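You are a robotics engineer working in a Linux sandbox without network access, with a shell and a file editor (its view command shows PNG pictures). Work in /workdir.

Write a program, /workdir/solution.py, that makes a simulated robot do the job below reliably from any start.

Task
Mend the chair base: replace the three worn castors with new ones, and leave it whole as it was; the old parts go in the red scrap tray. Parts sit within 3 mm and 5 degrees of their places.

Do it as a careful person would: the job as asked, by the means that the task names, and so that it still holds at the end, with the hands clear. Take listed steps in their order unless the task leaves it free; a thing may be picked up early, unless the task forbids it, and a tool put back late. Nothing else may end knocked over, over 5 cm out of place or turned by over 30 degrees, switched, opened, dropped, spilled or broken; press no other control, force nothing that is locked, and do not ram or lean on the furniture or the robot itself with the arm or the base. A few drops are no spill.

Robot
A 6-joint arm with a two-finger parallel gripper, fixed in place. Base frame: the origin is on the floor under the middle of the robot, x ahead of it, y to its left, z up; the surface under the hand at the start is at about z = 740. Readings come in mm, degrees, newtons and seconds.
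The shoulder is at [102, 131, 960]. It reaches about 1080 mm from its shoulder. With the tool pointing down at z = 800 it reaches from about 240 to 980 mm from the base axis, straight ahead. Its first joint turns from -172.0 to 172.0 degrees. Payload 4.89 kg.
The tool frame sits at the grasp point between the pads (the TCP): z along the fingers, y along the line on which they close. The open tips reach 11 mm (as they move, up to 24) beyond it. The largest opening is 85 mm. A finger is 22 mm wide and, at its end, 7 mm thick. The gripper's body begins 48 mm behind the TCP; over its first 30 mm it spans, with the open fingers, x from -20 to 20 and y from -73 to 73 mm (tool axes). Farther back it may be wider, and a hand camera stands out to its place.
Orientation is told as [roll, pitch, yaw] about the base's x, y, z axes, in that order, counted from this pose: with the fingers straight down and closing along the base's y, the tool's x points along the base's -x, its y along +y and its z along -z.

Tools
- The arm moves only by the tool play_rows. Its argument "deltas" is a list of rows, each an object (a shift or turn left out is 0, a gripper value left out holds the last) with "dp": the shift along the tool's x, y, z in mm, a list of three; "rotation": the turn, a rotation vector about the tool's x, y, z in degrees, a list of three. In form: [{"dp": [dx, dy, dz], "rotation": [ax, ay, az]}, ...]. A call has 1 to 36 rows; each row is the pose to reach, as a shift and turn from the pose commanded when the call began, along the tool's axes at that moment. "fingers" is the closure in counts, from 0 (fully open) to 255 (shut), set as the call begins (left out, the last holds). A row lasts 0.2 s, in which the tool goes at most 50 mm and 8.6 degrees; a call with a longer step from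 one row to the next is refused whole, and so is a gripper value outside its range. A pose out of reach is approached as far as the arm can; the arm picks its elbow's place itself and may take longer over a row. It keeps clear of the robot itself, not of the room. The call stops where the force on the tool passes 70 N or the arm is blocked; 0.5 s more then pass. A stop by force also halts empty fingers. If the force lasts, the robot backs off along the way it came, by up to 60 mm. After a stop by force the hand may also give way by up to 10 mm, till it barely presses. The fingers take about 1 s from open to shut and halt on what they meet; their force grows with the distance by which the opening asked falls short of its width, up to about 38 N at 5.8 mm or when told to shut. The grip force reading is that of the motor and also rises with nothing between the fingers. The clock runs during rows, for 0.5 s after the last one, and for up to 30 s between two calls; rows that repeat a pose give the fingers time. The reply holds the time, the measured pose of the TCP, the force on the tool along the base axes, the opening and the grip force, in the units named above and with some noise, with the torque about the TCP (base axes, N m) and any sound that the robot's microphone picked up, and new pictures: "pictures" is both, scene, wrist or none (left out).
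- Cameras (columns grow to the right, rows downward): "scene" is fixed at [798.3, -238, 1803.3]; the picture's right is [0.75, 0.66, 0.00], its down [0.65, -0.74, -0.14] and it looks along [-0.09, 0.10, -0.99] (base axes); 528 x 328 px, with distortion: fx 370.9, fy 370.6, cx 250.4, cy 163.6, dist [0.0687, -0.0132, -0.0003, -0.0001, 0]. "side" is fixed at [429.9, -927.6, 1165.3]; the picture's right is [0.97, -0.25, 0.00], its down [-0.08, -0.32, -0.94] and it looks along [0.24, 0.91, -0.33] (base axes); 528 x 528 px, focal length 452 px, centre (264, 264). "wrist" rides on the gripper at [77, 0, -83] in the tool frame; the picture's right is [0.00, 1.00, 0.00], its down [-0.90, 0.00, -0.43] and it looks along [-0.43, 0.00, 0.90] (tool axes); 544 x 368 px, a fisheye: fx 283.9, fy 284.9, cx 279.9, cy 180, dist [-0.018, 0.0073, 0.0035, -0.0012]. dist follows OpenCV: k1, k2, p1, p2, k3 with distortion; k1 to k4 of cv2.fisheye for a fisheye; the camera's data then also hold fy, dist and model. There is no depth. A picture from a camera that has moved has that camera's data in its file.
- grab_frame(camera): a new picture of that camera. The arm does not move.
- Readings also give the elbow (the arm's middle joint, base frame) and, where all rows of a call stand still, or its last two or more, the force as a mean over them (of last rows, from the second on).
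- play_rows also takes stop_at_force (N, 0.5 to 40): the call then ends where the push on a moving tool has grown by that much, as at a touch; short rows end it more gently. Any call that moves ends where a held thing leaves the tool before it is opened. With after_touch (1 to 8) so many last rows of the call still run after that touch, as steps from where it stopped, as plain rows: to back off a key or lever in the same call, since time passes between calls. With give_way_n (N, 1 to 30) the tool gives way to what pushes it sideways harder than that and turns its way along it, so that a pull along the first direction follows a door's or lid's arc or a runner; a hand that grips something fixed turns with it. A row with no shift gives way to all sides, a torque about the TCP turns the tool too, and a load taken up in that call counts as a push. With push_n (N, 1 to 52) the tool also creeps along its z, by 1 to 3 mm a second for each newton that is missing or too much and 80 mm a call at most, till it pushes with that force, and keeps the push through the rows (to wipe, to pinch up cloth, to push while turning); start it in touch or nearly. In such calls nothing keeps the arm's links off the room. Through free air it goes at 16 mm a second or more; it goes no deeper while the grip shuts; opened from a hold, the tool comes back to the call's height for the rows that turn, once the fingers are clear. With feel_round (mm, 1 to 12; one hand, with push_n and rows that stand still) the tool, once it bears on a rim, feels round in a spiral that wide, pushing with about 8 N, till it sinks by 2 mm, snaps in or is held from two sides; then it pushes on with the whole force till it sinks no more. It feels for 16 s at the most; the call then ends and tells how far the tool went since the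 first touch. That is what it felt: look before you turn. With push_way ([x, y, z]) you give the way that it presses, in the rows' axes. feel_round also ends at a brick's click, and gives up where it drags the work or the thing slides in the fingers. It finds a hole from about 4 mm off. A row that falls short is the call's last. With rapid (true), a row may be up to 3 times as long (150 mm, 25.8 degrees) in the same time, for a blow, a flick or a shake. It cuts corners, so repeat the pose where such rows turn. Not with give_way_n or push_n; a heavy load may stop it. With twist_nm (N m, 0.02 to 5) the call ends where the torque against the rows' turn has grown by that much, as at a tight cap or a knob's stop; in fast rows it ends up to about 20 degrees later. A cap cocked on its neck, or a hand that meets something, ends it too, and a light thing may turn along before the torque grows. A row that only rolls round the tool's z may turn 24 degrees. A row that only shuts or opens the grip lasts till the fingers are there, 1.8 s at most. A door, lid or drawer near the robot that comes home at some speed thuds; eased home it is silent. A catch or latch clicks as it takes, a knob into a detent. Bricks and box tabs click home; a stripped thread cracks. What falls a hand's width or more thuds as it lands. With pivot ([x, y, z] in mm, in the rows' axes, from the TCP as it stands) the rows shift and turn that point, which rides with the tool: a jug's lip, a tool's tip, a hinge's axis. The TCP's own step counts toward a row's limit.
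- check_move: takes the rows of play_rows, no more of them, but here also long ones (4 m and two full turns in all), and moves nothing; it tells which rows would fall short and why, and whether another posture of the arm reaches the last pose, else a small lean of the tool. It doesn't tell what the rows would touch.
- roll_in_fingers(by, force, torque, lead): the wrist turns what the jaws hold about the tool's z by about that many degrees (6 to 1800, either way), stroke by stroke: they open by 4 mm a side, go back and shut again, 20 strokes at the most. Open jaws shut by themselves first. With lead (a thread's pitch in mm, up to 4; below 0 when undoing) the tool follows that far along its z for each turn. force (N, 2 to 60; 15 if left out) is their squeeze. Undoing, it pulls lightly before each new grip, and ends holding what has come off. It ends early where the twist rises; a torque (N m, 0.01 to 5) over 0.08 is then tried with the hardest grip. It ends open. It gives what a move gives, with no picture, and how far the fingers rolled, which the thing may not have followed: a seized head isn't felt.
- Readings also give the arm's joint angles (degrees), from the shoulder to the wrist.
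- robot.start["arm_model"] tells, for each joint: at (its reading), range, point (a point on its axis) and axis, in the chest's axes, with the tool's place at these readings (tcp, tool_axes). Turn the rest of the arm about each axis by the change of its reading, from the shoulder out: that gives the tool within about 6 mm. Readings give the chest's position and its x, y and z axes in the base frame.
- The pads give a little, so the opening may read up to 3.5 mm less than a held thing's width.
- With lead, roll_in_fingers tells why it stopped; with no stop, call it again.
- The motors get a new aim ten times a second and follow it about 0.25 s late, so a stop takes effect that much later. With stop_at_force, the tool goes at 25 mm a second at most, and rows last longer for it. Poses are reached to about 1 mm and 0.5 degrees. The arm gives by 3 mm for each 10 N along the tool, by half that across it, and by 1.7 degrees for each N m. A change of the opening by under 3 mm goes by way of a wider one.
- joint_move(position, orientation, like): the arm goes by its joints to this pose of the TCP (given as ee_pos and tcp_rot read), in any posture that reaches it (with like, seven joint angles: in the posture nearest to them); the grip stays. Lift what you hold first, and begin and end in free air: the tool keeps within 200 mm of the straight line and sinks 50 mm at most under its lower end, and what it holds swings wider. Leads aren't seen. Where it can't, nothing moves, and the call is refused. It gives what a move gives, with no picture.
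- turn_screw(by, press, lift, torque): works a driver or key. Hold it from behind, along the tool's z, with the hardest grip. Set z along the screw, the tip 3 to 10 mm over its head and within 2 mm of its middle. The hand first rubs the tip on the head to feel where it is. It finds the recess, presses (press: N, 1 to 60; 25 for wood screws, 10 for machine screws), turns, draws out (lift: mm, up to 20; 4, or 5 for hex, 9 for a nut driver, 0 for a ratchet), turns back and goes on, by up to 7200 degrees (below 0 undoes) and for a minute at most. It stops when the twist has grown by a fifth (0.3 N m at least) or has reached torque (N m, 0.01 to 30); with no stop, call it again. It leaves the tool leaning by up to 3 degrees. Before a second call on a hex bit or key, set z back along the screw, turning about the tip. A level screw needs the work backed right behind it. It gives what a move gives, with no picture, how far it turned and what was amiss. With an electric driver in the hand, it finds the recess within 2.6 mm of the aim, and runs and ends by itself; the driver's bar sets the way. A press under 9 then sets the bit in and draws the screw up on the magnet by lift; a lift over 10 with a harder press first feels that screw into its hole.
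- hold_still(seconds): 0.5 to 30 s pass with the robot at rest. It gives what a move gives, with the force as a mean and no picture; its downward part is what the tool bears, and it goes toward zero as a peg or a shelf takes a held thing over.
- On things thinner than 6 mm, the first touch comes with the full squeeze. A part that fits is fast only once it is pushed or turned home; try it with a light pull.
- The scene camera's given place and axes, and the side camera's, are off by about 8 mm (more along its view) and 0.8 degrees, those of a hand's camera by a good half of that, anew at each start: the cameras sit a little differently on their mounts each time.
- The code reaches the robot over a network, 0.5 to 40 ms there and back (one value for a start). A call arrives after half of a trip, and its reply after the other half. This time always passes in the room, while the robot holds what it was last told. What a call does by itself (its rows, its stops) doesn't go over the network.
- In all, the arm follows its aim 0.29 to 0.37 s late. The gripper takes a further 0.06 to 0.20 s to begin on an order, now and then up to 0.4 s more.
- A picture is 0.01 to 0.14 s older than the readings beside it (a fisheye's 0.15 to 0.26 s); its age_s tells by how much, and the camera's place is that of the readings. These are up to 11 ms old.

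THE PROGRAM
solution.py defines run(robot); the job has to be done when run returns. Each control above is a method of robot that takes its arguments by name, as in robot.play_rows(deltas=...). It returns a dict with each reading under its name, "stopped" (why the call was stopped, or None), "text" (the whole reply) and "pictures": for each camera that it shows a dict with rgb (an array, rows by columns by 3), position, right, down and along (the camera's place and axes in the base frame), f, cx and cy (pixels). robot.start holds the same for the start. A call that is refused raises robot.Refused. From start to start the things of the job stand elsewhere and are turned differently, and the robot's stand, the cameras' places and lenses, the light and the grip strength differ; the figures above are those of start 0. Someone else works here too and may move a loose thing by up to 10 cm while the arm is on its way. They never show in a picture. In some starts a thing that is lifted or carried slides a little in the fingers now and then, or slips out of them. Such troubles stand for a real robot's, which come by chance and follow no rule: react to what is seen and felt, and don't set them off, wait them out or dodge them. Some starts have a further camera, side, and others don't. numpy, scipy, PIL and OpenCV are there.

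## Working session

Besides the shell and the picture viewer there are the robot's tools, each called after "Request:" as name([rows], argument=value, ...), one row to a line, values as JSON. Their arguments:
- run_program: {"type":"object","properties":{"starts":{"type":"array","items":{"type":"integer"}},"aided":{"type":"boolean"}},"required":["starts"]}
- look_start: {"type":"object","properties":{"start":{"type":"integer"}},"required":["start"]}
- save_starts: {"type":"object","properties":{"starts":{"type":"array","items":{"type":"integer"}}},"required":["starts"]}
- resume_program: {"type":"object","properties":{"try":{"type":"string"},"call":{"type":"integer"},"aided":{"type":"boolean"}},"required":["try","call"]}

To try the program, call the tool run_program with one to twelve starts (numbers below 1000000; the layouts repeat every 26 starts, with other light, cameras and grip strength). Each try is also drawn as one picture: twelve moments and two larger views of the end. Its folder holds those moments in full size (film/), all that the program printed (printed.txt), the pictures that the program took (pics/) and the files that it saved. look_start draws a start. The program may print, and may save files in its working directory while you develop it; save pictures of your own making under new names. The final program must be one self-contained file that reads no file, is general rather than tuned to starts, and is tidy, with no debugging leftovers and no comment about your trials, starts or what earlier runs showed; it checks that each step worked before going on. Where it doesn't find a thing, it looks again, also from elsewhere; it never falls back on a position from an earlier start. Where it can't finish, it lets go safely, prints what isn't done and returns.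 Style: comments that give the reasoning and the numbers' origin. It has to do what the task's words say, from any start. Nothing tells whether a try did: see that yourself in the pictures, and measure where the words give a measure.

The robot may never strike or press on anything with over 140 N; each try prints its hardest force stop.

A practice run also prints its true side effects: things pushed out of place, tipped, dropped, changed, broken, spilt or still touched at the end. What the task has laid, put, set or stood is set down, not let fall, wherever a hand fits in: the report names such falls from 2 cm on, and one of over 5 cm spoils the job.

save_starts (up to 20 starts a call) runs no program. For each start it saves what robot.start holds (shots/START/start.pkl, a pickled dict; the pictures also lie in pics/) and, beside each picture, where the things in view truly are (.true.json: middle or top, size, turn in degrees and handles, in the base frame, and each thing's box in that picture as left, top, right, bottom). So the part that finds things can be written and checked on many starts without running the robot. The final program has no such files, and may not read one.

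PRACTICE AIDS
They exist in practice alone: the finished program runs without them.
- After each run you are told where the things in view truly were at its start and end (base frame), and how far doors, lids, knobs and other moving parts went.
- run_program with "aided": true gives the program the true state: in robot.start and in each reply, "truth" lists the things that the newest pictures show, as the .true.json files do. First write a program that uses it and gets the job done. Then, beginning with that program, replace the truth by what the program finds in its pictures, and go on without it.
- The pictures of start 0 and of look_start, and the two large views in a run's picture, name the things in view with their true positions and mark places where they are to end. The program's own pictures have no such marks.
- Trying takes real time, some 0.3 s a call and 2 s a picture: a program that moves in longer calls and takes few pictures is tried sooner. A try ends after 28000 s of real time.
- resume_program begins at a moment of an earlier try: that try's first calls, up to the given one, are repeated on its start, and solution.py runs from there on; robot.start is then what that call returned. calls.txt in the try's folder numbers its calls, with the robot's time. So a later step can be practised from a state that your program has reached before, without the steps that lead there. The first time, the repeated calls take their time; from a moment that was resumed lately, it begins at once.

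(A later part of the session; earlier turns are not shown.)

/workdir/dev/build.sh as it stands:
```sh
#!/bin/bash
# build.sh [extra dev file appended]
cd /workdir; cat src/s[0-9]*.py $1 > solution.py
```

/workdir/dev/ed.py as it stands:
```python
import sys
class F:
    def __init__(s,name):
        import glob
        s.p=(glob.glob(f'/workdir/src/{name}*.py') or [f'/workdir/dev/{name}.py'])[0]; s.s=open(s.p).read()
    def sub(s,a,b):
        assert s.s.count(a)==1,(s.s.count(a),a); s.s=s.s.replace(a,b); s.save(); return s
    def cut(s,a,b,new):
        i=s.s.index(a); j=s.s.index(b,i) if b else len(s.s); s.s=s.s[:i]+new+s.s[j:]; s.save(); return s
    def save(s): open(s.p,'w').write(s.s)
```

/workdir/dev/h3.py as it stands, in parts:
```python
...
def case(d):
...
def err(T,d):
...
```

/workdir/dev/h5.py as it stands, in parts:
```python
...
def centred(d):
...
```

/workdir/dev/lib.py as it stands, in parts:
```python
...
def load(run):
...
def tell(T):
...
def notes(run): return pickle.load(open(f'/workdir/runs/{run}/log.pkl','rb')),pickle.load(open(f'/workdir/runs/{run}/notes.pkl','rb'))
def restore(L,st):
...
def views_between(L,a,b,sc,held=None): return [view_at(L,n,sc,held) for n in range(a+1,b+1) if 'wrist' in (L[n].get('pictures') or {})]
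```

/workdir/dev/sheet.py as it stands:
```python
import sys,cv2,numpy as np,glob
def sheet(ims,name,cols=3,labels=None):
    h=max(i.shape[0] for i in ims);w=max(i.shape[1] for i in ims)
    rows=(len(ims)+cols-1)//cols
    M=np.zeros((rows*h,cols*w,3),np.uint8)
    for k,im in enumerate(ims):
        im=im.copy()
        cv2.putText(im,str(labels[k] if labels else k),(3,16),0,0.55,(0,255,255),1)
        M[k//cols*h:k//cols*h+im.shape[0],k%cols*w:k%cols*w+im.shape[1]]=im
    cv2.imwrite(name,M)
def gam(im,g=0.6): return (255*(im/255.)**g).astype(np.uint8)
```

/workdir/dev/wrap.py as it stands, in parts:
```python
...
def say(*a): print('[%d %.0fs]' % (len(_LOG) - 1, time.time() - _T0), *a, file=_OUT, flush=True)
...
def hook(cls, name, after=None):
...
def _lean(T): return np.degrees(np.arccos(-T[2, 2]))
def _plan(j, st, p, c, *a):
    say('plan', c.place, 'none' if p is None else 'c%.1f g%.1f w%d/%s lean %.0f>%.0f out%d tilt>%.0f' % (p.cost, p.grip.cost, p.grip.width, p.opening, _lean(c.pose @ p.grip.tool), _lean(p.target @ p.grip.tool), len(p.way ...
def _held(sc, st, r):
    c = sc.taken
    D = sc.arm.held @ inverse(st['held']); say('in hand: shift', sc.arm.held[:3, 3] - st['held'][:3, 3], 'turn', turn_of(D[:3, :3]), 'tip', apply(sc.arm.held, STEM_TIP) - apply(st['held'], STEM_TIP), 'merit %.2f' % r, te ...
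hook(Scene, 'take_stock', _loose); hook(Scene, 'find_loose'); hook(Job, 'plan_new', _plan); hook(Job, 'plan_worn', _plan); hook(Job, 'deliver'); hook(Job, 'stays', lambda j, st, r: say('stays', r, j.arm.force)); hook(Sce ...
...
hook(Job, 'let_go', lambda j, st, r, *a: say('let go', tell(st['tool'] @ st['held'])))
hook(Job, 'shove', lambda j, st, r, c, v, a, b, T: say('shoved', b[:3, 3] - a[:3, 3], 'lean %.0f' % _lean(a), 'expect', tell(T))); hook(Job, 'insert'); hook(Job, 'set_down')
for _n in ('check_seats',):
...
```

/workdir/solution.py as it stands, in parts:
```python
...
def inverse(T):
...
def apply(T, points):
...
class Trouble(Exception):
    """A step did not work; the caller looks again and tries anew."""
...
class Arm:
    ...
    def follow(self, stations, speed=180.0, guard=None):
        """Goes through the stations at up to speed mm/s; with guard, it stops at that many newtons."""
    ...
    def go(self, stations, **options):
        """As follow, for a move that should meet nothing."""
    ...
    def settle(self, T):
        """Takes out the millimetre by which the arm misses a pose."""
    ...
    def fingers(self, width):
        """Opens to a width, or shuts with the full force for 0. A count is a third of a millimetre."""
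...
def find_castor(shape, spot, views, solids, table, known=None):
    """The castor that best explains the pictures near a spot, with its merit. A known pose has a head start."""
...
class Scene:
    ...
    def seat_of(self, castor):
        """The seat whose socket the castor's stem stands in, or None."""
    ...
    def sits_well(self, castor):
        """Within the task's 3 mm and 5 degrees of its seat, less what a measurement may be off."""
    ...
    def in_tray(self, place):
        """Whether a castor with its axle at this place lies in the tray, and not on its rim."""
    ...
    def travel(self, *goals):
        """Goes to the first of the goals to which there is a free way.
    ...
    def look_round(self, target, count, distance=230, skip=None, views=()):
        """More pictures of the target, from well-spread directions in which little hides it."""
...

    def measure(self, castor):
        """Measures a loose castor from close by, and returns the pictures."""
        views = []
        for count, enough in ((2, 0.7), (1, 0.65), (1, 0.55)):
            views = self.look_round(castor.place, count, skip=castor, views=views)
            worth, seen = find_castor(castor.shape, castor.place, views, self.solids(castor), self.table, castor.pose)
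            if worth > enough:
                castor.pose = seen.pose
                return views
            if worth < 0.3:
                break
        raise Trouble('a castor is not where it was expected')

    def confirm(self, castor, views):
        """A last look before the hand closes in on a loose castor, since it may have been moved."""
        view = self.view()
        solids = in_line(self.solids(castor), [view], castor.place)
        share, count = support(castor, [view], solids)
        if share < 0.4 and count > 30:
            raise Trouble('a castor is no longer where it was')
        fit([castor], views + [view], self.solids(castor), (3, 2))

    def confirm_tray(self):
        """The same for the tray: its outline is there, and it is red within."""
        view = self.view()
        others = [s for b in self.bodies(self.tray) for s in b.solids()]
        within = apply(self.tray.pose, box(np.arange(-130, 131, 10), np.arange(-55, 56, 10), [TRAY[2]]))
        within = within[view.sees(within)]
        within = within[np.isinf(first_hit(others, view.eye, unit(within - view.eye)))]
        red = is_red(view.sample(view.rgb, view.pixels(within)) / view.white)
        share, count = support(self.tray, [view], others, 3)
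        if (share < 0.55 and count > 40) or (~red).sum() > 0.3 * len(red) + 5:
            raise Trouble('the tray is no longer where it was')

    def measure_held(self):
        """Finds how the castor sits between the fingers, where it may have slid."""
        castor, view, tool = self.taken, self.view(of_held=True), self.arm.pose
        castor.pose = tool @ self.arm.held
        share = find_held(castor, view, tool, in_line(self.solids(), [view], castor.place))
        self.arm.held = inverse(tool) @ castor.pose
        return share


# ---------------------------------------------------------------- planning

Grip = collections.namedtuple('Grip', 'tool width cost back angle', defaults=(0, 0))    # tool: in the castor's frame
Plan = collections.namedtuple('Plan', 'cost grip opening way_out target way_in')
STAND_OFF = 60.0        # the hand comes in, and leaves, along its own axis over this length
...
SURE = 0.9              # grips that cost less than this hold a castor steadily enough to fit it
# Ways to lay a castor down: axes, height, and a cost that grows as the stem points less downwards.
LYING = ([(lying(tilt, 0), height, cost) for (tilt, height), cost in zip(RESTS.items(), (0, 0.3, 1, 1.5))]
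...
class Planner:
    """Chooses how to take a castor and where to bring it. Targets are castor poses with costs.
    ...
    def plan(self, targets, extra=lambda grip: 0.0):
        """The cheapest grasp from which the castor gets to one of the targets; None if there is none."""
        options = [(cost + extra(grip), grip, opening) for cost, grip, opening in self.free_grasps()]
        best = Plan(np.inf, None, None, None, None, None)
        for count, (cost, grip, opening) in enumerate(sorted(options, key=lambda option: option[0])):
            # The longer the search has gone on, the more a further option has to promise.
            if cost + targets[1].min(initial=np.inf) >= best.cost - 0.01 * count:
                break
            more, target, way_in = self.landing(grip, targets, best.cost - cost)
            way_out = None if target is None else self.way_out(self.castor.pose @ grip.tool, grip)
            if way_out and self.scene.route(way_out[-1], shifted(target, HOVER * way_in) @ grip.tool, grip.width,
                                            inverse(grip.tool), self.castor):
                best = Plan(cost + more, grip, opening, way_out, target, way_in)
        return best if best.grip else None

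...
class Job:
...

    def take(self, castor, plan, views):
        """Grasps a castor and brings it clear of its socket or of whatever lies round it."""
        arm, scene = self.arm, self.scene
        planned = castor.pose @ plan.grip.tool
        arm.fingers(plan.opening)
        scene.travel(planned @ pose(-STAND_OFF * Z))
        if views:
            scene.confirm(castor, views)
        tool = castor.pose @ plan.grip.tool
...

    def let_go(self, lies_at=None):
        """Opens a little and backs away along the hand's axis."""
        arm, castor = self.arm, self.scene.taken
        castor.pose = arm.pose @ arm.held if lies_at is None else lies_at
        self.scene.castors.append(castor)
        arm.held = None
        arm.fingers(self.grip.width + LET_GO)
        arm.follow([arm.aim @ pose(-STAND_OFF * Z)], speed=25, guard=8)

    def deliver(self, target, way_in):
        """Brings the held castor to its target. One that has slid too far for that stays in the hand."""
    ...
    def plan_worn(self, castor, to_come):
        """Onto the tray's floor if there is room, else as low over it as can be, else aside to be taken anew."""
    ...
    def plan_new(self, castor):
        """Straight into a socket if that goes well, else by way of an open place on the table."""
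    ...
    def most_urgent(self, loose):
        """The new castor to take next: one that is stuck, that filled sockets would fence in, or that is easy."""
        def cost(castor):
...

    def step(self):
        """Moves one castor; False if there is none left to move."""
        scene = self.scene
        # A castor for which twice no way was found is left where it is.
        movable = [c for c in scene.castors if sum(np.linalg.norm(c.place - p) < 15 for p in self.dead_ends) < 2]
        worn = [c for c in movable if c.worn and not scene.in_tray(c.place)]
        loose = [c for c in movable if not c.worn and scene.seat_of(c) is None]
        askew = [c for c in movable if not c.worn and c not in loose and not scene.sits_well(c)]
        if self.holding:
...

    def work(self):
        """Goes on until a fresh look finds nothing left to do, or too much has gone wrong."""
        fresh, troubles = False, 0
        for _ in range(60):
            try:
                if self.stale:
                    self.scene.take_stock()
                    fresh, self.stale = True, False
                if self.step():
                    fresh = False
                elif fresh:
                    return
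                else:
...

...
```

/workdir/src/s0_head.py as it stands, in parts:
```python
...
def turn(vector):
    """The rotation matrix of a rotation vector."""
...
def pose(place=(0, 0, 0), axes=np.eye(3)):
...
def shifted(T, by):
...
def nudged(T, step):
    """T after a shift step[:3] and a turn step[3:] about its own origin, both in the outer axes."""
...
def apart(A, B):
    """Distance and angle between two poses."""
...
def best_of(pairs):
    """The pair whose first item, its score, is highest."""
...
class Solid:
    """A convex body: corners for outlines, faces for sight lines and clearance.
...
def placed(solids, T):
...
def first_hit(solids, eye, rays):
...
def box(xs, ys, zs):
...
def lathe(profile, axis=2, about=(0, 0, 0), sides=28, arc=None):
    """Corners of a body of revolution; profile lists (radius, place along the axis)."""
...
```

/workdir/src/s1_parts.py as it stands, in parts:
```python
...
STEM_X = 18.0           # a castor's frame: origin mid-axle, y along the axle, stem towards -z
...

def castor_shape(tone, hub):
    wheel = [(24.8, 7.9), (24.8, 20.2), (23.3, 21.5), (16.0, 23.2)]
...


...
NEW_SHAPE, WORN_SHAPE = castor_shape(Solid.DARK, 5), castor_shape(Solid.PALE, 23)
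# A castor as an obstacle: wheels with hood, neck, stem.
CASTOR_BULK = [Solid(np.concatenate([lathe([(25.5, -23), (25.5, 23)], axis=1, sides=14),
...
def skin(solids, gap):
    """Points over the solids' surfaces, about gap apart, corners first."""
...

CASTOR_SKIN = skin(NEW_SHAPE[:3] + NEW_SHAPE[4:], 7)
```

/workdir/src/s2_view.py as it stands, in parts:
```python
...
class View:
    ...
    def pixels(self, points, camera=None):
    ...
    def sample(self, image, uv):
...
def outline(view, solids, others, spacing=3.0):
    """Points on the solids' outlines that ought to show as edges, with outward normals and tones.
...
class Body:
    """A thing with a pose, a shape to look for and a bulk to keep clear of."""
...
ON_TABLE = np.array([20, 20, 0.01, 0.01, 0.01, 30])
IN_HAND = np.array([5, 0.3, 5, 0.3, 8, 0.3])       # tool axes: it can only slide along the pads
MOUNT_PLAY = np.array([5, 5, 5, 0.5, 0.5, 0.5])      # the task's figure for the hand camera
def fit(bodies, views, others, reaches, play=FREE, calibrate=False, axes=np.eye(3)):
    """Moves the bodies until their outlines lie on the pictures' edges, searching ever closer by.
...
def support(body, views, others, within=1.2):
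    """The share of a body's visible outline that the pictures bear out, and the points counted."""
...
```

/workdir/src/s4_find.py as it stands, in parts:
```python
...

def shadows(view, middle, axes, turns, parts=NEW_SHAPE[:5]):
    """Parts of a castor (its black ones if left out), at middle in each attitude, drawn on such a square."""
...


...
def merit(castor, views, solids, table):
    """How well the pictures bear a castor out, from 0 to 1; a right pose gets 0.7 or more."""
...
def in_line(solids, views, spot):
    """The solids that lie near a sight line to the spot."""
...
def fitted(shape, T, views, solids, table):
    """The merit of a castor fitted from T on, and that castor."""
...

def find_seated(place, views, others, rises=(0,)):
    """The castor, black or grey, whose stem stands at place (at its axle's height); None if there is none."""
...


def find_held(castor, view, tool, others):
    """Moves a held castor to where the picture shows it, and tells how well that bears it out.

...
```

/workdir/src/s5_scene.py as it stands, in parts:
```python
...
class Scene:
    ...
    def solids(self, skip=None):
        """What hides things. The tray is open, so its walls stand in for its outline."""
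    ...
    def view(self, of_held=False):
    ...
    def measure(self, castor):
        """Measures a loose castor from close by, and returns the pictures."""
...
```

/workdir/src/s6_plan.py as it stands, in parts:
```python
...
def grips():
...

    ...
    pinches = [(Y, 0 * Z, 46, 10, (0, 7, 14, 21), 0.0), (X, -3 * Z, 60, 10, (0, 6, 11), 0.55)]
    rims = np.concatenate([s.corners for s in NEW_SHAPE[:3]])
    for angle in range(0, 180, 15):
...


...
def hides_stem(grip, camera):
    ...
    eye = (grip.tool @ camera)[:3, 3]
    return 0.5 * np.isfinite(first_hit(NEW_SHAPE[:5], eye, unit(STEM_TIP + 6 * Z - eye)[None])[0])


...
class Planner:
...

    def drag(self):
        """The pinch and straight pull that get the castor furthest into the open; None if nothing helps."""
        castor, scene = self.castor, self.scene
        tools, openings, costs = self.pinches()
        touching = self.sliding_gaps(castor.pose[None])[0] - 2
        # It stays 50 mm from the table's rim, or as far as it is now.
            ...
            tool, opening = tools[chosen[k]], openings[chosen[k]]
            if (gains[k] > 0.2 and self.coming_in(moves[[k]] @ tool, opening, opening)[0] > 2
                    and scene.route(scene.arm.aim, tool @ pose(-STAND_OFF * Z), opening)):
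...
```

```bash
cd /workdir/dev; cat > m2.py <<'E'
# twin margins in measure()
from lib import *
def twin(T): return T@pose(axes=turn(180*Z))
M=[]
for run in sys.argv[1:]:
    L,N=notes(run)
    for st in N:
        if st['name']!='measure' or 'after' not in st: continue
        sc=restore(L,st['after']); T0=st['args'][0]
        c=min(sc.castors,key=lambda c:np.linalg.norm(c.place-T0[:3,3]))
        if c.worn: continue
        V=views_between(L,st['call'],st['after']['call'],sc); so=in_line(sc.solids(c),V,c.place)
        a,b=[fitted(c.shape,T,V,so,sc.table)[0] for T in (c.pose,twin(c.pose))]; M.append(a-b)
        if a-b<0.08: print(run,st['after']['call'],len(V),tell(c.pose),'%.2f twin %.2f'%(a,b))
print(len(M),np.percentile(M,[10,25,50]))
E
python3 m2.py $(ls ../runs | grep -E '^01[45]_')
```

```text
014_start6 96 2 [ 425.9 -196.9  785.5] yaw 179 tilt 17.5 lean -0 0.80 twin 0.82
014_start6 172 2 [470.7 -77.1 763.3] yaw 108 tilt 89.6 lean 89 0.67 twin 0.70
014_start6 186 2 [470.5 -76.9 763.1] yaw 108 tilt 89.1 lean 89 0.64 twin 0.69
014_start6 200 2 [470.8 -77.1 763.3] yaw 109 tilt 90.2 lean 90 0.77 twin 0.77
014_start6 214 2 [471.  -76.8 762.9] yaw 108 tilt 89.4 lean 89 0.66 twin 0.70
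014_start6 228 2 [470.8 -76.9 762.7] yaw 108 tilt 88.9 lean 89 0.67 twin 0.69
014_start6 242 2 [470.5 -76.6 763.4] yaw 106 tilt 89.0 lean 88 0.74 twin 0.76
014_start6 256 2 [470.5 -76.4 763.1] yaw 106 tilt 89.7 lean 88 0.75 twin 0.79
014_start6 270 2 [470.7 -76.7 763. ] yaw 106 tilt 89.2 lean 88 0.75 twin 0.77
014_start6 284 2 [470.5 -76.7 763.6] yaw 105 tilt 88.7 lean 87 0.73 twin 0.76
014_start6 299 2 [470.8 -76.9 763.3] yaw 108 tilt 89.9 lean 89 0.76 twin 0.78
014_start6 318 3 [470.8 -76.9 763.1] yaw 108 tilt 88.8 lean 88 0.68 twin 0.67
014_start6 332 2 [470.7 -76.9 763.3] yaw 107 tilt 89.3 lean 89 0.64 twin 0.69
014_start6 347 2 [470.7 -76.7 763.5] yaw 106 tilt 89.2 lean 88 0.75 twin 0.77
014_start6 362 2 [470.5 -76.6 763. ] yaw 106 tilt 89.3 lean 88 0.74 twin 0.77
014_start6 380 3 [470.5 -76.9 763.2] yaw 108 tilt 88.9 lean 89 0.67 twin 0.68
015_start1 158 2 [ 587.7 -275.2  775.3] yaw 126 tilt 126.5 lean -0 0.69 twin 0.64
015_start10 155 2 [ 601.4 -299.6  764. ] yaw -50 tilt 89.8 lean -90 0.65 twin 0.60
015_start10 173 2 [ 601.2 -299.7  763.8] yaw -50 tilt 90.0 lean -90 0.66 twin 0.59
015_start10 195 3 [ 601.4 -299.7  763.3] yaw -50 tilt 89.9 lean -90 0.65 twin 0.60
015_start11 117 2 [ 464.6 -440.8  784.9] yaw 4 tilt 16.8 lean 0 0.88 twin 0.88
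015_start12 126 2 [ 523.3 -332.6  781.6] yaw 19 tilt 8.9 lean 0 0.84 twin 0.86
015_start6 97 2 [ 426.4 -196.8  785.3] yaw 179 tilt 16.6 lean -0 0.86 twin 0.85
015_start6 177 2 [470.8 -77.7 763.2] yaw -70 tilt 89.7 lean -89 0.75 twin 0.72
015_start6 201 2 [474.4 -77.8 763. ] yaw -74 tilt 89.5 lean -89 0.79 twin 0.81
015_start6 229 2 [474.3 -78.1 763.6] yaw -73 tilt 89.9 lean -89 0.75 twin 0.76
015_start6 258 2 [475.2 -77.3 763. ] yaw -75 tilt 89.6 lean -90 0.77 twin 0.77
95 [-0.02  0.05  0.19]
```

```bash
cd /workdir/dev; cat > m2.py <<'E'
# twin margins in measure()
from lib import *
def twin(T): return T@pose(axes=turn(180*Z))
def ev(c,V,so):
    share,count=support(Body(c.pose,c.shape[3:]),V,so+c.solids()[:3],1.5); return share,count
M=[]
for run in sys.argv[1:]:
    L,N=notes(run)
    for st in N:
        if st['name']!='measure' or 'after' not in st: continue
        sc=restore(L,st['after']); T0=st['args'][0]
        c=min(sc.castors,key=lambda c:np.linalg.norm(c.place-T0[:3,3]))
        V=views_between(L,st['call'],st['after']['call'],sc); so=in_line(sc.solids(c),V,c.place)
        a,b=[ev(fitted(c.shape,T,V,so,sc.table)[1],V,so) for T in (c.pose,twin(c.pose))]; d=(a[0]-.4)*a[1]-(b[0]-.4)*b[1]; M.append(d)
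        if d<12 and not (run=='014_start6' and st['call']>200): print(run,st['after']['call'],len(V),'W' if c.worn else 'N',tell(c.pose),'%.2f/%d twin %.2f/%d  %.0f'%(*a,*b,d))
print(len(M),np.percentile(M,[10,25,50]))
E
python3 m2.py $(ls ../runs | grep -E '^01[45]_')
```

```text
014_start6 96 2 N [ 425.9 -196.9  785.5] yaw 179 tilt 17.5 lean -0 0.64/9 twin 0.80/8  -1
014_start6 200 2 N [470.8 -77.1 763.3] yaw 109 tilt 90.2 lean 90 0.58/51 twin 0.45/23  8
015_start1 43 2 W [590.5 111.  767.7] yaw -104 tilt 41.7 lean -0 0.67/121 twin 0.75/63  11
015_start1 158 2 N [ 587.7 -275.2  775.3] yaw 126 tilt 126.5 lean -0 0.66/37 twin 0.48/54  5
015_start10 46 2 W [657.6 161.9 767.5] yaw -90 tilt 40.8 lean -1 0.59/115 twin 0.59/56  11
015_start10 97 2 W [574.4 146.6 767.4] yaw -160 tilt 42.5 lean 1 0.67/102 twin 0.69/54  12
015_start12 126 2 N [ 523.3 -332.6  781.6] yaw 19 tilt 8.9 lean 0 0.54/10 twin 0.87/36  -15
015_start4 100 2 W [672.5 101.8 767.3] yaw 105 tilt 43.0 lean 0 0.67/81 twin 0.76/46  6
015_start6 97 2 N [ 426.4 -196.8  785.3] yaw 179 tilt 16.6 lean -0 0.92/6 twin 0.84/7  0
015_start6 177 2 N [470.8 -77.7 763.2] yaw -70 tilt 89.7 lean -89 0.47/23 twin 0.62/58  -11
015_start6 201 2 N [474.4 -77.8 763. ] yaw -74 tilt 89.5 lean -89 0.43/25 twin 0.62/46  -9
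015_start6 229 2 N [474.3 -78.1 763.6] yaw -73 tilt 89.9 lean -89 0.50/32 twin 0.60/49  -6
015_start6 258 2 N [475.2 -77.3 763. ] yaw -75 tilt 89.6 lean -90 0.53/35 twin 0.61/48  -6
015_start7 43 2 W [953.8 188.1 767.5] yaw -52 tilt 40.8 lean -0 0.53/109 twin 0.63/53  2
015_start7 96 4 W [888.3 122.2 767.4] yaw -98 tilt 39.9 lean 0 0.44/194 twin 0.51/114  -4
015_start9 275 2 N [ 677.3 -365.2  762.4] yaw -0 tilt 41.4 lean -0 0.91/28 twin 0.65/13  11
132 [ 7.48 15.23 23.02]
```

```bash
cd /workdir/dev; python3 - <<'E'
from ed import F
f=F('s1')
f.cut("def castor_shape(","# A castor as an obstacle",'''def castor_shape(tone, hub, pieces=1):
    """Web, neck and stem, then the wheels and the hood. In one piece the hood is a full half drum."""
    wheel = [(24.8, 7.9), (24.8, 20.2), (23.3, 21.5), (16.0, 23.2)]
    web = np.concatenate([lathe([(4.8, -22), (4.8, 6)], about=(23.7, 0, 0), sides=8),
                          lathe([(hub, -4.5), (hub, 4.5)], axis=1, sides=12)])
    hood, arcs = list(itertools.product((27, 29.4), (-22.8, 22.8))), np.linspace(184.7, 355.3, pieces + 1)
    return [Solid(lathe([(5.4, -35), (5.4, -56), (3.9, -58)], about=(STEM_X, 0, 0), sides=12), Solid.PALE),
            Solid(lathe([(9.6, -35), (9.6, -22)], about=(STEM_X, 0, 0), sides=14), tone),
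            Solid(web, tone),
            Solid(lathe(wheel, axis=1, sides=24), tone),
            Solid(lathe([(r, -y) for r, y in wheel], axis=1, sides=24), tone),
            *(Solid(lathe(hood, axis=1, sides=12 // pieces + 1, arc=arc), tone) for arc in zip(arcs, arcs[1:]))]


# A worn castor is grey, and tangled thread fills the gap between its wheels.
NEW_SHAPE, WORN_SHAPE = castor_shape(Solid.DARK, 5), castor_shape(Solid.PALE, 23)
NEAR_SHAPE = castor_shape(Solid.DARK, 5, 4)     # between the fingers, the hood's hollow shows
BLACK_PARTS, DRUM = NEW_SHAPE[1:], NEW_SHAPE[3:]
''').sub('"""Web, neck and stem, then','"""Stem, neck and web, then').sub("skin(NEW_SHAPE[:3] + NEW_SHAPE[4:], 7)","skin(NEW_SHAPE[:2] + DRUM, 7)")
f=F('s6'); f.sub("for s in NEW_SHAPE[:3]])","for s in DRUM])").sub("first_hit(NEW_SHAPE[:5], eye","first_hit(BLACK_PARTS, eye")
f=F('s2'); f.sub("IN_HAND = np.array([5, 0.3, 5, 0.3, 8, 0.3]) ","IN_HAND = np.array([5, 1, 5, 0.3, 8, 0.3])   ")
f=F('s4'); f.sub("parts=NEW_SHAPE[:5]","parts=BLACK_PARTS")
f.sub('''def find_seated(''','''def twin(T):
    """Wheels and hood look the same after this half turn; only web, neck and stem change sides."""
    return T @ pose(axes=turn(180 * Z))


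def stem_merit(castor, views, solids):
    """What speaks for the side that these are on. Stray edges bear out up to 45 % of any outline."""
    share, count = support(Body(castor.pose, castor.shape[:3]), views, solids + castor.solids()[3:], 1.5)
    return 0.006 * (share - 0.45) * count


def either_way(castor, views, solids, table):
    """The likelier of a castor and its twin, and its lead in merit."""
    solids = in_line(solids, views, castor.place)
    both = [fitted(castor.shape, T, views, solids, table) for T in (castor.pose, twin(castor.pose))]
    both = [(worth + stem_merit(seen, views, solids), seen) for worth, seen in both]
    return abs(both[0][0] - both[1][0]), best_of(both)[1]


def find_seated(''')
f.cut("def find_held(",None,'''def find_held(shape, was, view, tool, others):
    """How well the picture shows a held castor that was taken to be at a pose, and where it is.

    Between the pads it can only slide and swivel. All such moves are scored by how steeply the
    picture changes across the outline, and the best few are fitted; small moves are preferred.
    """
    axes = tool[:3, :3]
    slides = box(np.arange(-16, 16.1, 1), (-0.8, 0, 0.8), np.arange(-16, 16.1, 1.6)) @ axes.T
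    soft = cv2.GaussianBlur(view.channels, (0, 0), 1.0) / view.level
    slopes = np.dstack(np.gradient(soft, axis=(1, 0)))
    tries = []
    for swivel in range(-28, 29, 4):
        T = nudged(was, np.r_[0, 0, 0, swivel * axes[:, 1]])
        p, normal, tone = outline(view, placed(shape, T), others, 5.0)
        if len(p) > 20:
            slope = view.sample(slopes, view.pixels(p + slides[:, None]))
            across = slope[..., :2] * normal[:, :1] + slope[..., 2:] * normal[:, 1:]
            across = np.where(tone == Solid.DARK, across[..., 0], abs(across[..., 1]))
            score = (np.tanh(across / 0.04) - 0.15).sum(1)
            tries.append((score.max(), shifted(T, slides[score.argmax()])))
    found = []
    for T in [was] + [T for _, T in sorted(tries, key=lambda pair: -pair[0])[:6]]:
        castor = Body(T, shape)
        fit([castor], [view], others, (3, 2, 2), IN_HAND, axes=axes)
        found.append((support(castor, [view], others)[0] - np.dot(apart(castor.pose, was), (0.004, 0.007)), castor))
    return best_of(found)
''')
E
cat > h7.py <<'E'
from h5 import *
if __name__=='__main__':
    part=int(sys.argv[1]); out={}
    for k,d in enumerate(D):
        if k%2!=part: continue
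        v,o,c=case(d); was=centred(d); out[k]=[]
        for T in (was,twin(was)):
            m,c=find_held(WORN_SHAPE if d['worn'] else NEAR_SHAPE,T,v,d['tool'],o); out[k].append((m,stem_merit(c,[v],o),c.pose))
    pickle.dump(out,open(f'h{part}.pkl','wb'))
E
sed -i 's/^FN,FW=.*//' h5.py; export OMP_NUM_THREADS=1 OPENBLAS_NUM_THREADS=1; time (python3 h7.py 0 & python3 h7.py 1; wait); python3 - <<'E'
from h5 import *
R={**pickle.load(open('h0.pkl','rb')),**pickle.load(open('h1.pkl','rb'))}
for k,d in enumerate(D):
    (m,s,T),(m2,s2,T2)=R[k]; e,a=err(T,d); e2,a2=err(T2,d)
    if m+s-m2-s2<0.15 or (not d['worn'] and (np.linalg.norm(e)>2.8 or abs(a)>3)): print(k,d['run'],'W' if d['worn'] else 'N','w%.0f'%d['width'],'%.2f%+.2f twin %.2f%+.2f'%(m,s,m2,s2),'err %.1f %.1f twin %.1f %.1f'%(np.linalg.norm(e),a,np.linalg.norm(e2),a2))
E
```

```text
0 014_start2 W w46 0.72+0.18 twin 0.69+0.10 err 0.6 -0.1 twin 0.8 -1.0
4 014_start2 N w46 0.87+0.02 twin 0.78-0.02 err 0.5 1.2 twin 0.7 1.8
7 014_start5 W w46 0.66+0.08 twin 0.63+0.01 err 1.3 -1.5 twin 1.4 -1.6
16 014_start6 W w46 0.70+0.13 twin 0.68+0.06 err 1.1 1.0 twin 0.9 -0.8
17 014_start6 W w46 0.67+0.12 twin 0.67+0.06 err 1.7 0.0 twin 1.4 -0.4
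18 014_start6 W w46 0.63+0.12 twin 0.60+0.04 err 1.1 1.5 twin 0.6 -0.5
22 014_start8 W w46 0.69+0.17 twin 0.67+0.07 err 0.9 0.2 twin 1.1 -1.2
23 014_start8 W w46 0.57+0.14 twin 0.51+0.05 err 1.6 -0.2 twin 1.4 -1.9
26 014_start8 N w11 0.83+0.02 twin 0.44+0.00 err 6.5 -4.2 twin 9.7 25.4
37 015_start10 W w46 0.67+0.13 twin 0.64+0.02 err 1.2 1.2 twin 1.1 0.1
38 015_start10 W w46 0.66+0.13 twin 0.64+0.02 err 2.0 1.8 twin 1.8 0.4
40 015_start10 N w55 0.90+0.05 twin 0.88-0.01 err 2.3 0.2 twin 2.4 -0.2
55 015_start12 W w46 0.69+0.09 twin 0.67+0.02 err 1.6 -1.1 twin 1.7 -0.7
58 015_start12 N w46 0.76-0.02 twin 0.81+0.04 err 0.4 0.3 twin 0.3 -0.7
59 015_start12 N w46 0.63-0.00 twin 0.76+0.04 err 2.2 -3.6 twin 0.7 -0.4
60 015_start12 N w46 0.68-0.00 twin 0.76+0.11 err 1.8 -3.3 twin 1.1 0.5
61 015_start12 N w46 0.56-0.01 twin 0.61+0.04 err 5.6 8.0 twin 1.7 -1.6
62 015_start12 N w46 0.59-0.02 twin 0.73+0.10 err 0.6 1.0 twin 0.7 0.4
63 015_start12 N w46 0.66-0.02 twin 0.71+0.10 err 6.9 -20.5 twin 1.0 0.4
64 015_start12 N w58 0.56-0.09 twin 0.40-0.21 err 3.3 1.6 twin 3.4 1.8
74 015_start6 W w46 0.71+0.14 twin 0.71+0.08 err 0.8 1.2 twin 0.7 -0.3
75 015_start6 W w46 0.70+0.17 twin 0.68+0.08 err 1.7 -0.1 twin 1.5 0.2
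76 015_start6 W w46 0.62+0.10 twin 0.59+0.04 err 2.0 1.4 twin 1.5 -1.2
80 015_start6 N w54 0.56-0.18 twin 0.86+0.05 err 1.3 0.2 twin 0.9 1.0
82 015_start7 W w46 0.53+0.06 twin 0.48-0.01 err 1.2 -1.8 twin 0.9 -2.8
85 015_start7 N w46 0.74+0.11 twin 0.48-0.16 err 2.1 5.2 twin 2.0 5.2
93 015_start9 W w46 0.65+0.14 twin 0.61+0.05 err 0.3 -1.3 twin 0.3 -1.2
94 015_start9 N w11 0.89+0.05 twin 0.83+0.02 err 0.7 -1.1 twin 1.3 -2.6
97 015_start9 N w54 0.94+0.04 twin 0.93+0.02 err 0.8 0.2 twin 0.8 0.2
real	1m37.490s
user	2m56.495s
sys	0m15.895s
```

```bash
cd /workdir/dev; python3 - <<'E'
from ed import F
f=F('s5')
f.cut("    def measure(self, castor):","    def confirm_tray(",'''    def measure(self, castor):
        """Measures a loose castor from close by, and returns the pictures."""
        views = self.look_round(castor.place, 2, skip=castor)
        for enough, sure in ((0.7, 0.07), (0.65, 0.05), (0.55, 0)):
            worth, seen = find_castor(castor.shape, castor.place, views, self.solids(castor), self.table, castor.pose)
            if worth < 0.3:
                break
            lead, seen = either_way(seen, views, self.solids(castor), self.table)
            if worth > 0.55:
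                castor.pose = seen.pose
            if worth > enough and lead >= sure:
                return views
            if sure:
                # A further picture is best spent on the neck, with the castor's own body counted as hiding it.
                views = self.look_round(apply(castor.pose, -30 * Z), 1, views=views)
        raise Trouble('a castor is not where it was expected')

    def confirm(self, castor, views):
        """A last look before the hand closes in on a loose castor, since it may have been moved."""
        view, was = self.view(), castor.pose
        solids = in_line(self.solids(castor), [view], castor.place)
        # From this near, 2.5 pixels are about 1.3 mm.
        share, count = support(castor, [view], solids, 2.5)
        fit([castor], views + [view], self.solids(castor), (3, 2))
        if (share < 0.42 and count > 30) or not np.less(apart(castor.pose, was), (4, 7)).all():
            raise Trouble('a castor is no longer where it was')

''')
f.cut("    def measure_held(self):",None,'''    def measure_held(self):
        """Finds how the castor sits between the fingers, where it may have slid or been taken for its twin."""
        view, tool = self.view(of_held=True), self.arm.pose
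        was = tool @ self.arm.held
        others = in_line(self.solids(), [view], was[:3, 3])
        found = []
        for shape, T, doubt in ([(WORN_SHAPE, was, 0)] if self.taken.worn else
                                [(NEAR_SHAPE, was, 0), (NEAR_SHAPE, twin(was), 0.04)]):
            share, seen = find_held(shape, T, view, tool, others)
            found.append((share + stem_merit(seen, [view], others) - doubt, seen.pose))
        self.taken.pose = best_of(found)[1]
        self.arm.held = inverse(tool) @ self.taken.pose
''')
f=F('s7')
f.cut("    def take(self","    def let_go(",'''    def grasp(self, castor, tool, opening, views, width, within):
        """Closes the hand on a castor, and makes sure that the fingers stop at about the width."""
        arm, scene = self.arm, self.scene
        spot = apply(inverse(castor.pose), tool[:3, 3])
        arm.fingers(opening)
        scene.travel(tool @ pose(-STAND_OFF * Z))
        if views:
            scene.confirm(castor, views)
        # The hand keeps its planned axes, for which its room was checked.
        tool = pose(apply(castor.pose, spot), tool[:3, :3])
        outside = tool @ pose(-STAND_OFF * Z)
        try:
            arm.go([outside, tool], speed=25, guard=5)
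            arm.settle(tool)
            arm.fingers(0)
            if abs(arm.width - width) > within:
                raise Trouble(f'the fingers closed to {arm.width:.0f} mm, not to {width:.0f} mm')
        except Trouble:
            scene.mishaps.append(tool)
            arm.fingers(opening)
            arm.follow([outside], speed=25, guard=10)
            raise
        return tool

    def take(self, castor, plan, views):
        """Grasps a castor and brings it clear of its socket or of whatever lies round it."""
        arm, scene, grip = self.arm, self.scene, plan.grip
        planned = castor.pose @ grip.tool
        # The faces are flat; round the treads, the width changes with the hood's ends.
        tool = self.grasp(castor, planned, plan.opening, views, grip.width, 4 if grip.cost < SURE else 6)
        seated = scene.seat_of(castor) is not None
        scene.castors.remove(castor)
        scene.taken, self.grip = castor, grip
        # The pads have centred it and turned it square to themselves.
        arm.held, arm.held_width = inverse(grip.tool), arm.width
        # A stem leaves its socket at about 10 N, and the fingers hold 35 N.
        if not arm.follow([T @ inverse(planned) @ arm.aim for T in plan.way_out], speed=25, guard=28 if seated else 10):
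            scene.mishaps.append(tool)
            arm.follow([tool], speed=25, guard=10)
            self.let_go()
            raise Trouble('a castor did not come free')

    def drag(self, castor, drag, views):
        """Nips a castor that no good grip gets at, and pulls it along the table into the open."""
        arm = self.arm
        # Any width from the stem's up will do.
        self.grasp(castor, drag.tool, drag.opening, views, 46, 39)
        start = arm.pose[:3, 3]
        # A castor slides at under 1 N, and 1 mm of lift takes off what the closing fingers pressed on it.
        if not arm.follow([shifted(arm.aim, Z), shifted(arm.aim, Z + drag.pull)], speed=20, guard=8):
            self.scene.mishaps.append(drag.tool)
        castor.pose = shifted(castor.pose, (arm.pose[:3, 3] - start) * (1, 1, 0))
        arm.fingers(drag.opening)
        arm.follow([arm.aim @ pose(-STAND_OFF * Z)], speed=25, guard=8)

''')
f.cut("    def step(self):","    def work(self):",'''    def choose(self, castors):
        """The one to move next: the worn first, then the loose new ones, then any that sits askew."""
        scene = self.scene
        worn = [c for c in castors if c.worn and not scene.in_tray(c.place)]
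        loose = [c for c in castors if not c.worn and scene.seat_of(c) is None]
        askew = [c for c in castors if not c.worn and c not in loose and not scene.sits_well(c)]
        if worn:
            return min(worn, key=lambda c: np.linalg.norm(c.place - scene.tray.place))
        if loose and sum(scene.seat_of(c) is not None for c in scene.castors) < len(scene.seats):
            return self.most_urgent(loose)
        if askew and self.refits < 2:
            self.refits += 1
            return askew[0]
        return None

    def untried(self, most):
        """The castors for which no way was found on at most so many occasions."""
        return [c for c in self.scene.castors if sum(np.linalg.norm(c.place - p) < 15 for p in self.dead_ends) <= most]

    def step(self):
        """Moves one castor; False if there is none left to move."""
        scene = self.scene
        if self.holding:
            castor = scene.taken
            castor.pose = self.arm.pose @ self.arm.held
        else:
            # One that is stuck waits until the others are out of its way, and then gets three more tries.
            castor = self.choose(self.untried(0)) or self.choose(self.untried(3))
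            if castor is None:
                return False
        views = [] if self.holding or scene.seat_of(castor) is not None else scene.measure(castor)
        to_come = sum(c.worn and c is not castor and not scene.in_tray(c.place) for c in scene.castors)
        plan = self.plan_worn(castor, to_come) if castor.worn else self.plan_new(castor)
        if views and (plan is None or plan.risk > AWKWARD) and (drag := Planner(scene, castor).drag(plan)):
            self.drag(castor, drag, views)
        elif plan:
            if not self.holding:
                self.take(castor, plan, views)
            self.deliver(plan.target, plan.way_in)
        else:
            self.dead_ends.append(castor.place)
            raise Trouble('no way was found to move a castor')
        return True

''')
f.sub("(plan is None or plan.risk > AWKWARD) and (drag := Planner(scene, castor).drag(plan))","(plan is None or plan.risk > AWKWARD) and (drag := Planner(scene, castor).drag(plan is None))")
f=F('s6')
f.sub("'cost grip opening way_out target way_in')","'cost risk grip opening way_out target way_in')    # risk: the grasp's cost")
f.sub("best = Plan(np.inf, None, None, None, None, None)","best = Plan(np.inf, *[None] * 6)")
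f.sub("best = Plan(cost + more, grip,","best = Plan(cost + more, cost - extra(grip), grip,")
f.sub("# Ways to lay a castor down","AWKWARD = 1.8           # rather than by a grasp that costs more, a castor is first dragged into the open\n# Ways to lay a castor down")
f.sub("    def drag(self):","    def drag(self, stuck):")
f.sub("            if (gains[k] > 0.2 and self.coming_in","            if (gains[k] > (0.2 if stuck else 1 + costs[k]) and self.coming_in")
f.sub('''into the open; None if nothing helps."""''','''into the open; None if nothing helps.

        For a castor that is stuck any gain is worth it, else it has to outweigh the pinch's own cost.
        """''')
f=F('wrap')
f.sub("'merit %.2f' % r, ","")
f.sub("hook(Job, 'shove', lambda j, st, r, c, v, a, b, T: say('shoved', b[:3, 3] - a[:3, 3], 'lean %.0f' % _lean(a), 'expect', tell(T)))","hook(Job, 'drag', lambda j, st, r, c, d, v: say('dragged', d.pull, 'open', d.opening, 'lean %.0f' % _lean(d.tool), 'expect', tell(c.pose)))")
f.sub("'c%.1f g%.1f w%d/%s lean %.0f>%.0f out%d tilt>%.0f' % (p.cost, p.grip.cost,","'c%.1f r%.1f g%.1f w%d/%s lean %.0f>%.0f out%d tilt>%.0f' % (p.cost, p.risk, p.grip.cost,")
F('d3').sub(".drag()",".drag(True)")
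E
cd ..; dev/build.sh dev/wrap.py; python3 -m pyflakes solution.py 2>&1 | head; python3 -c "import solution"
```

```text
python3.13: No module named pyflakes
```

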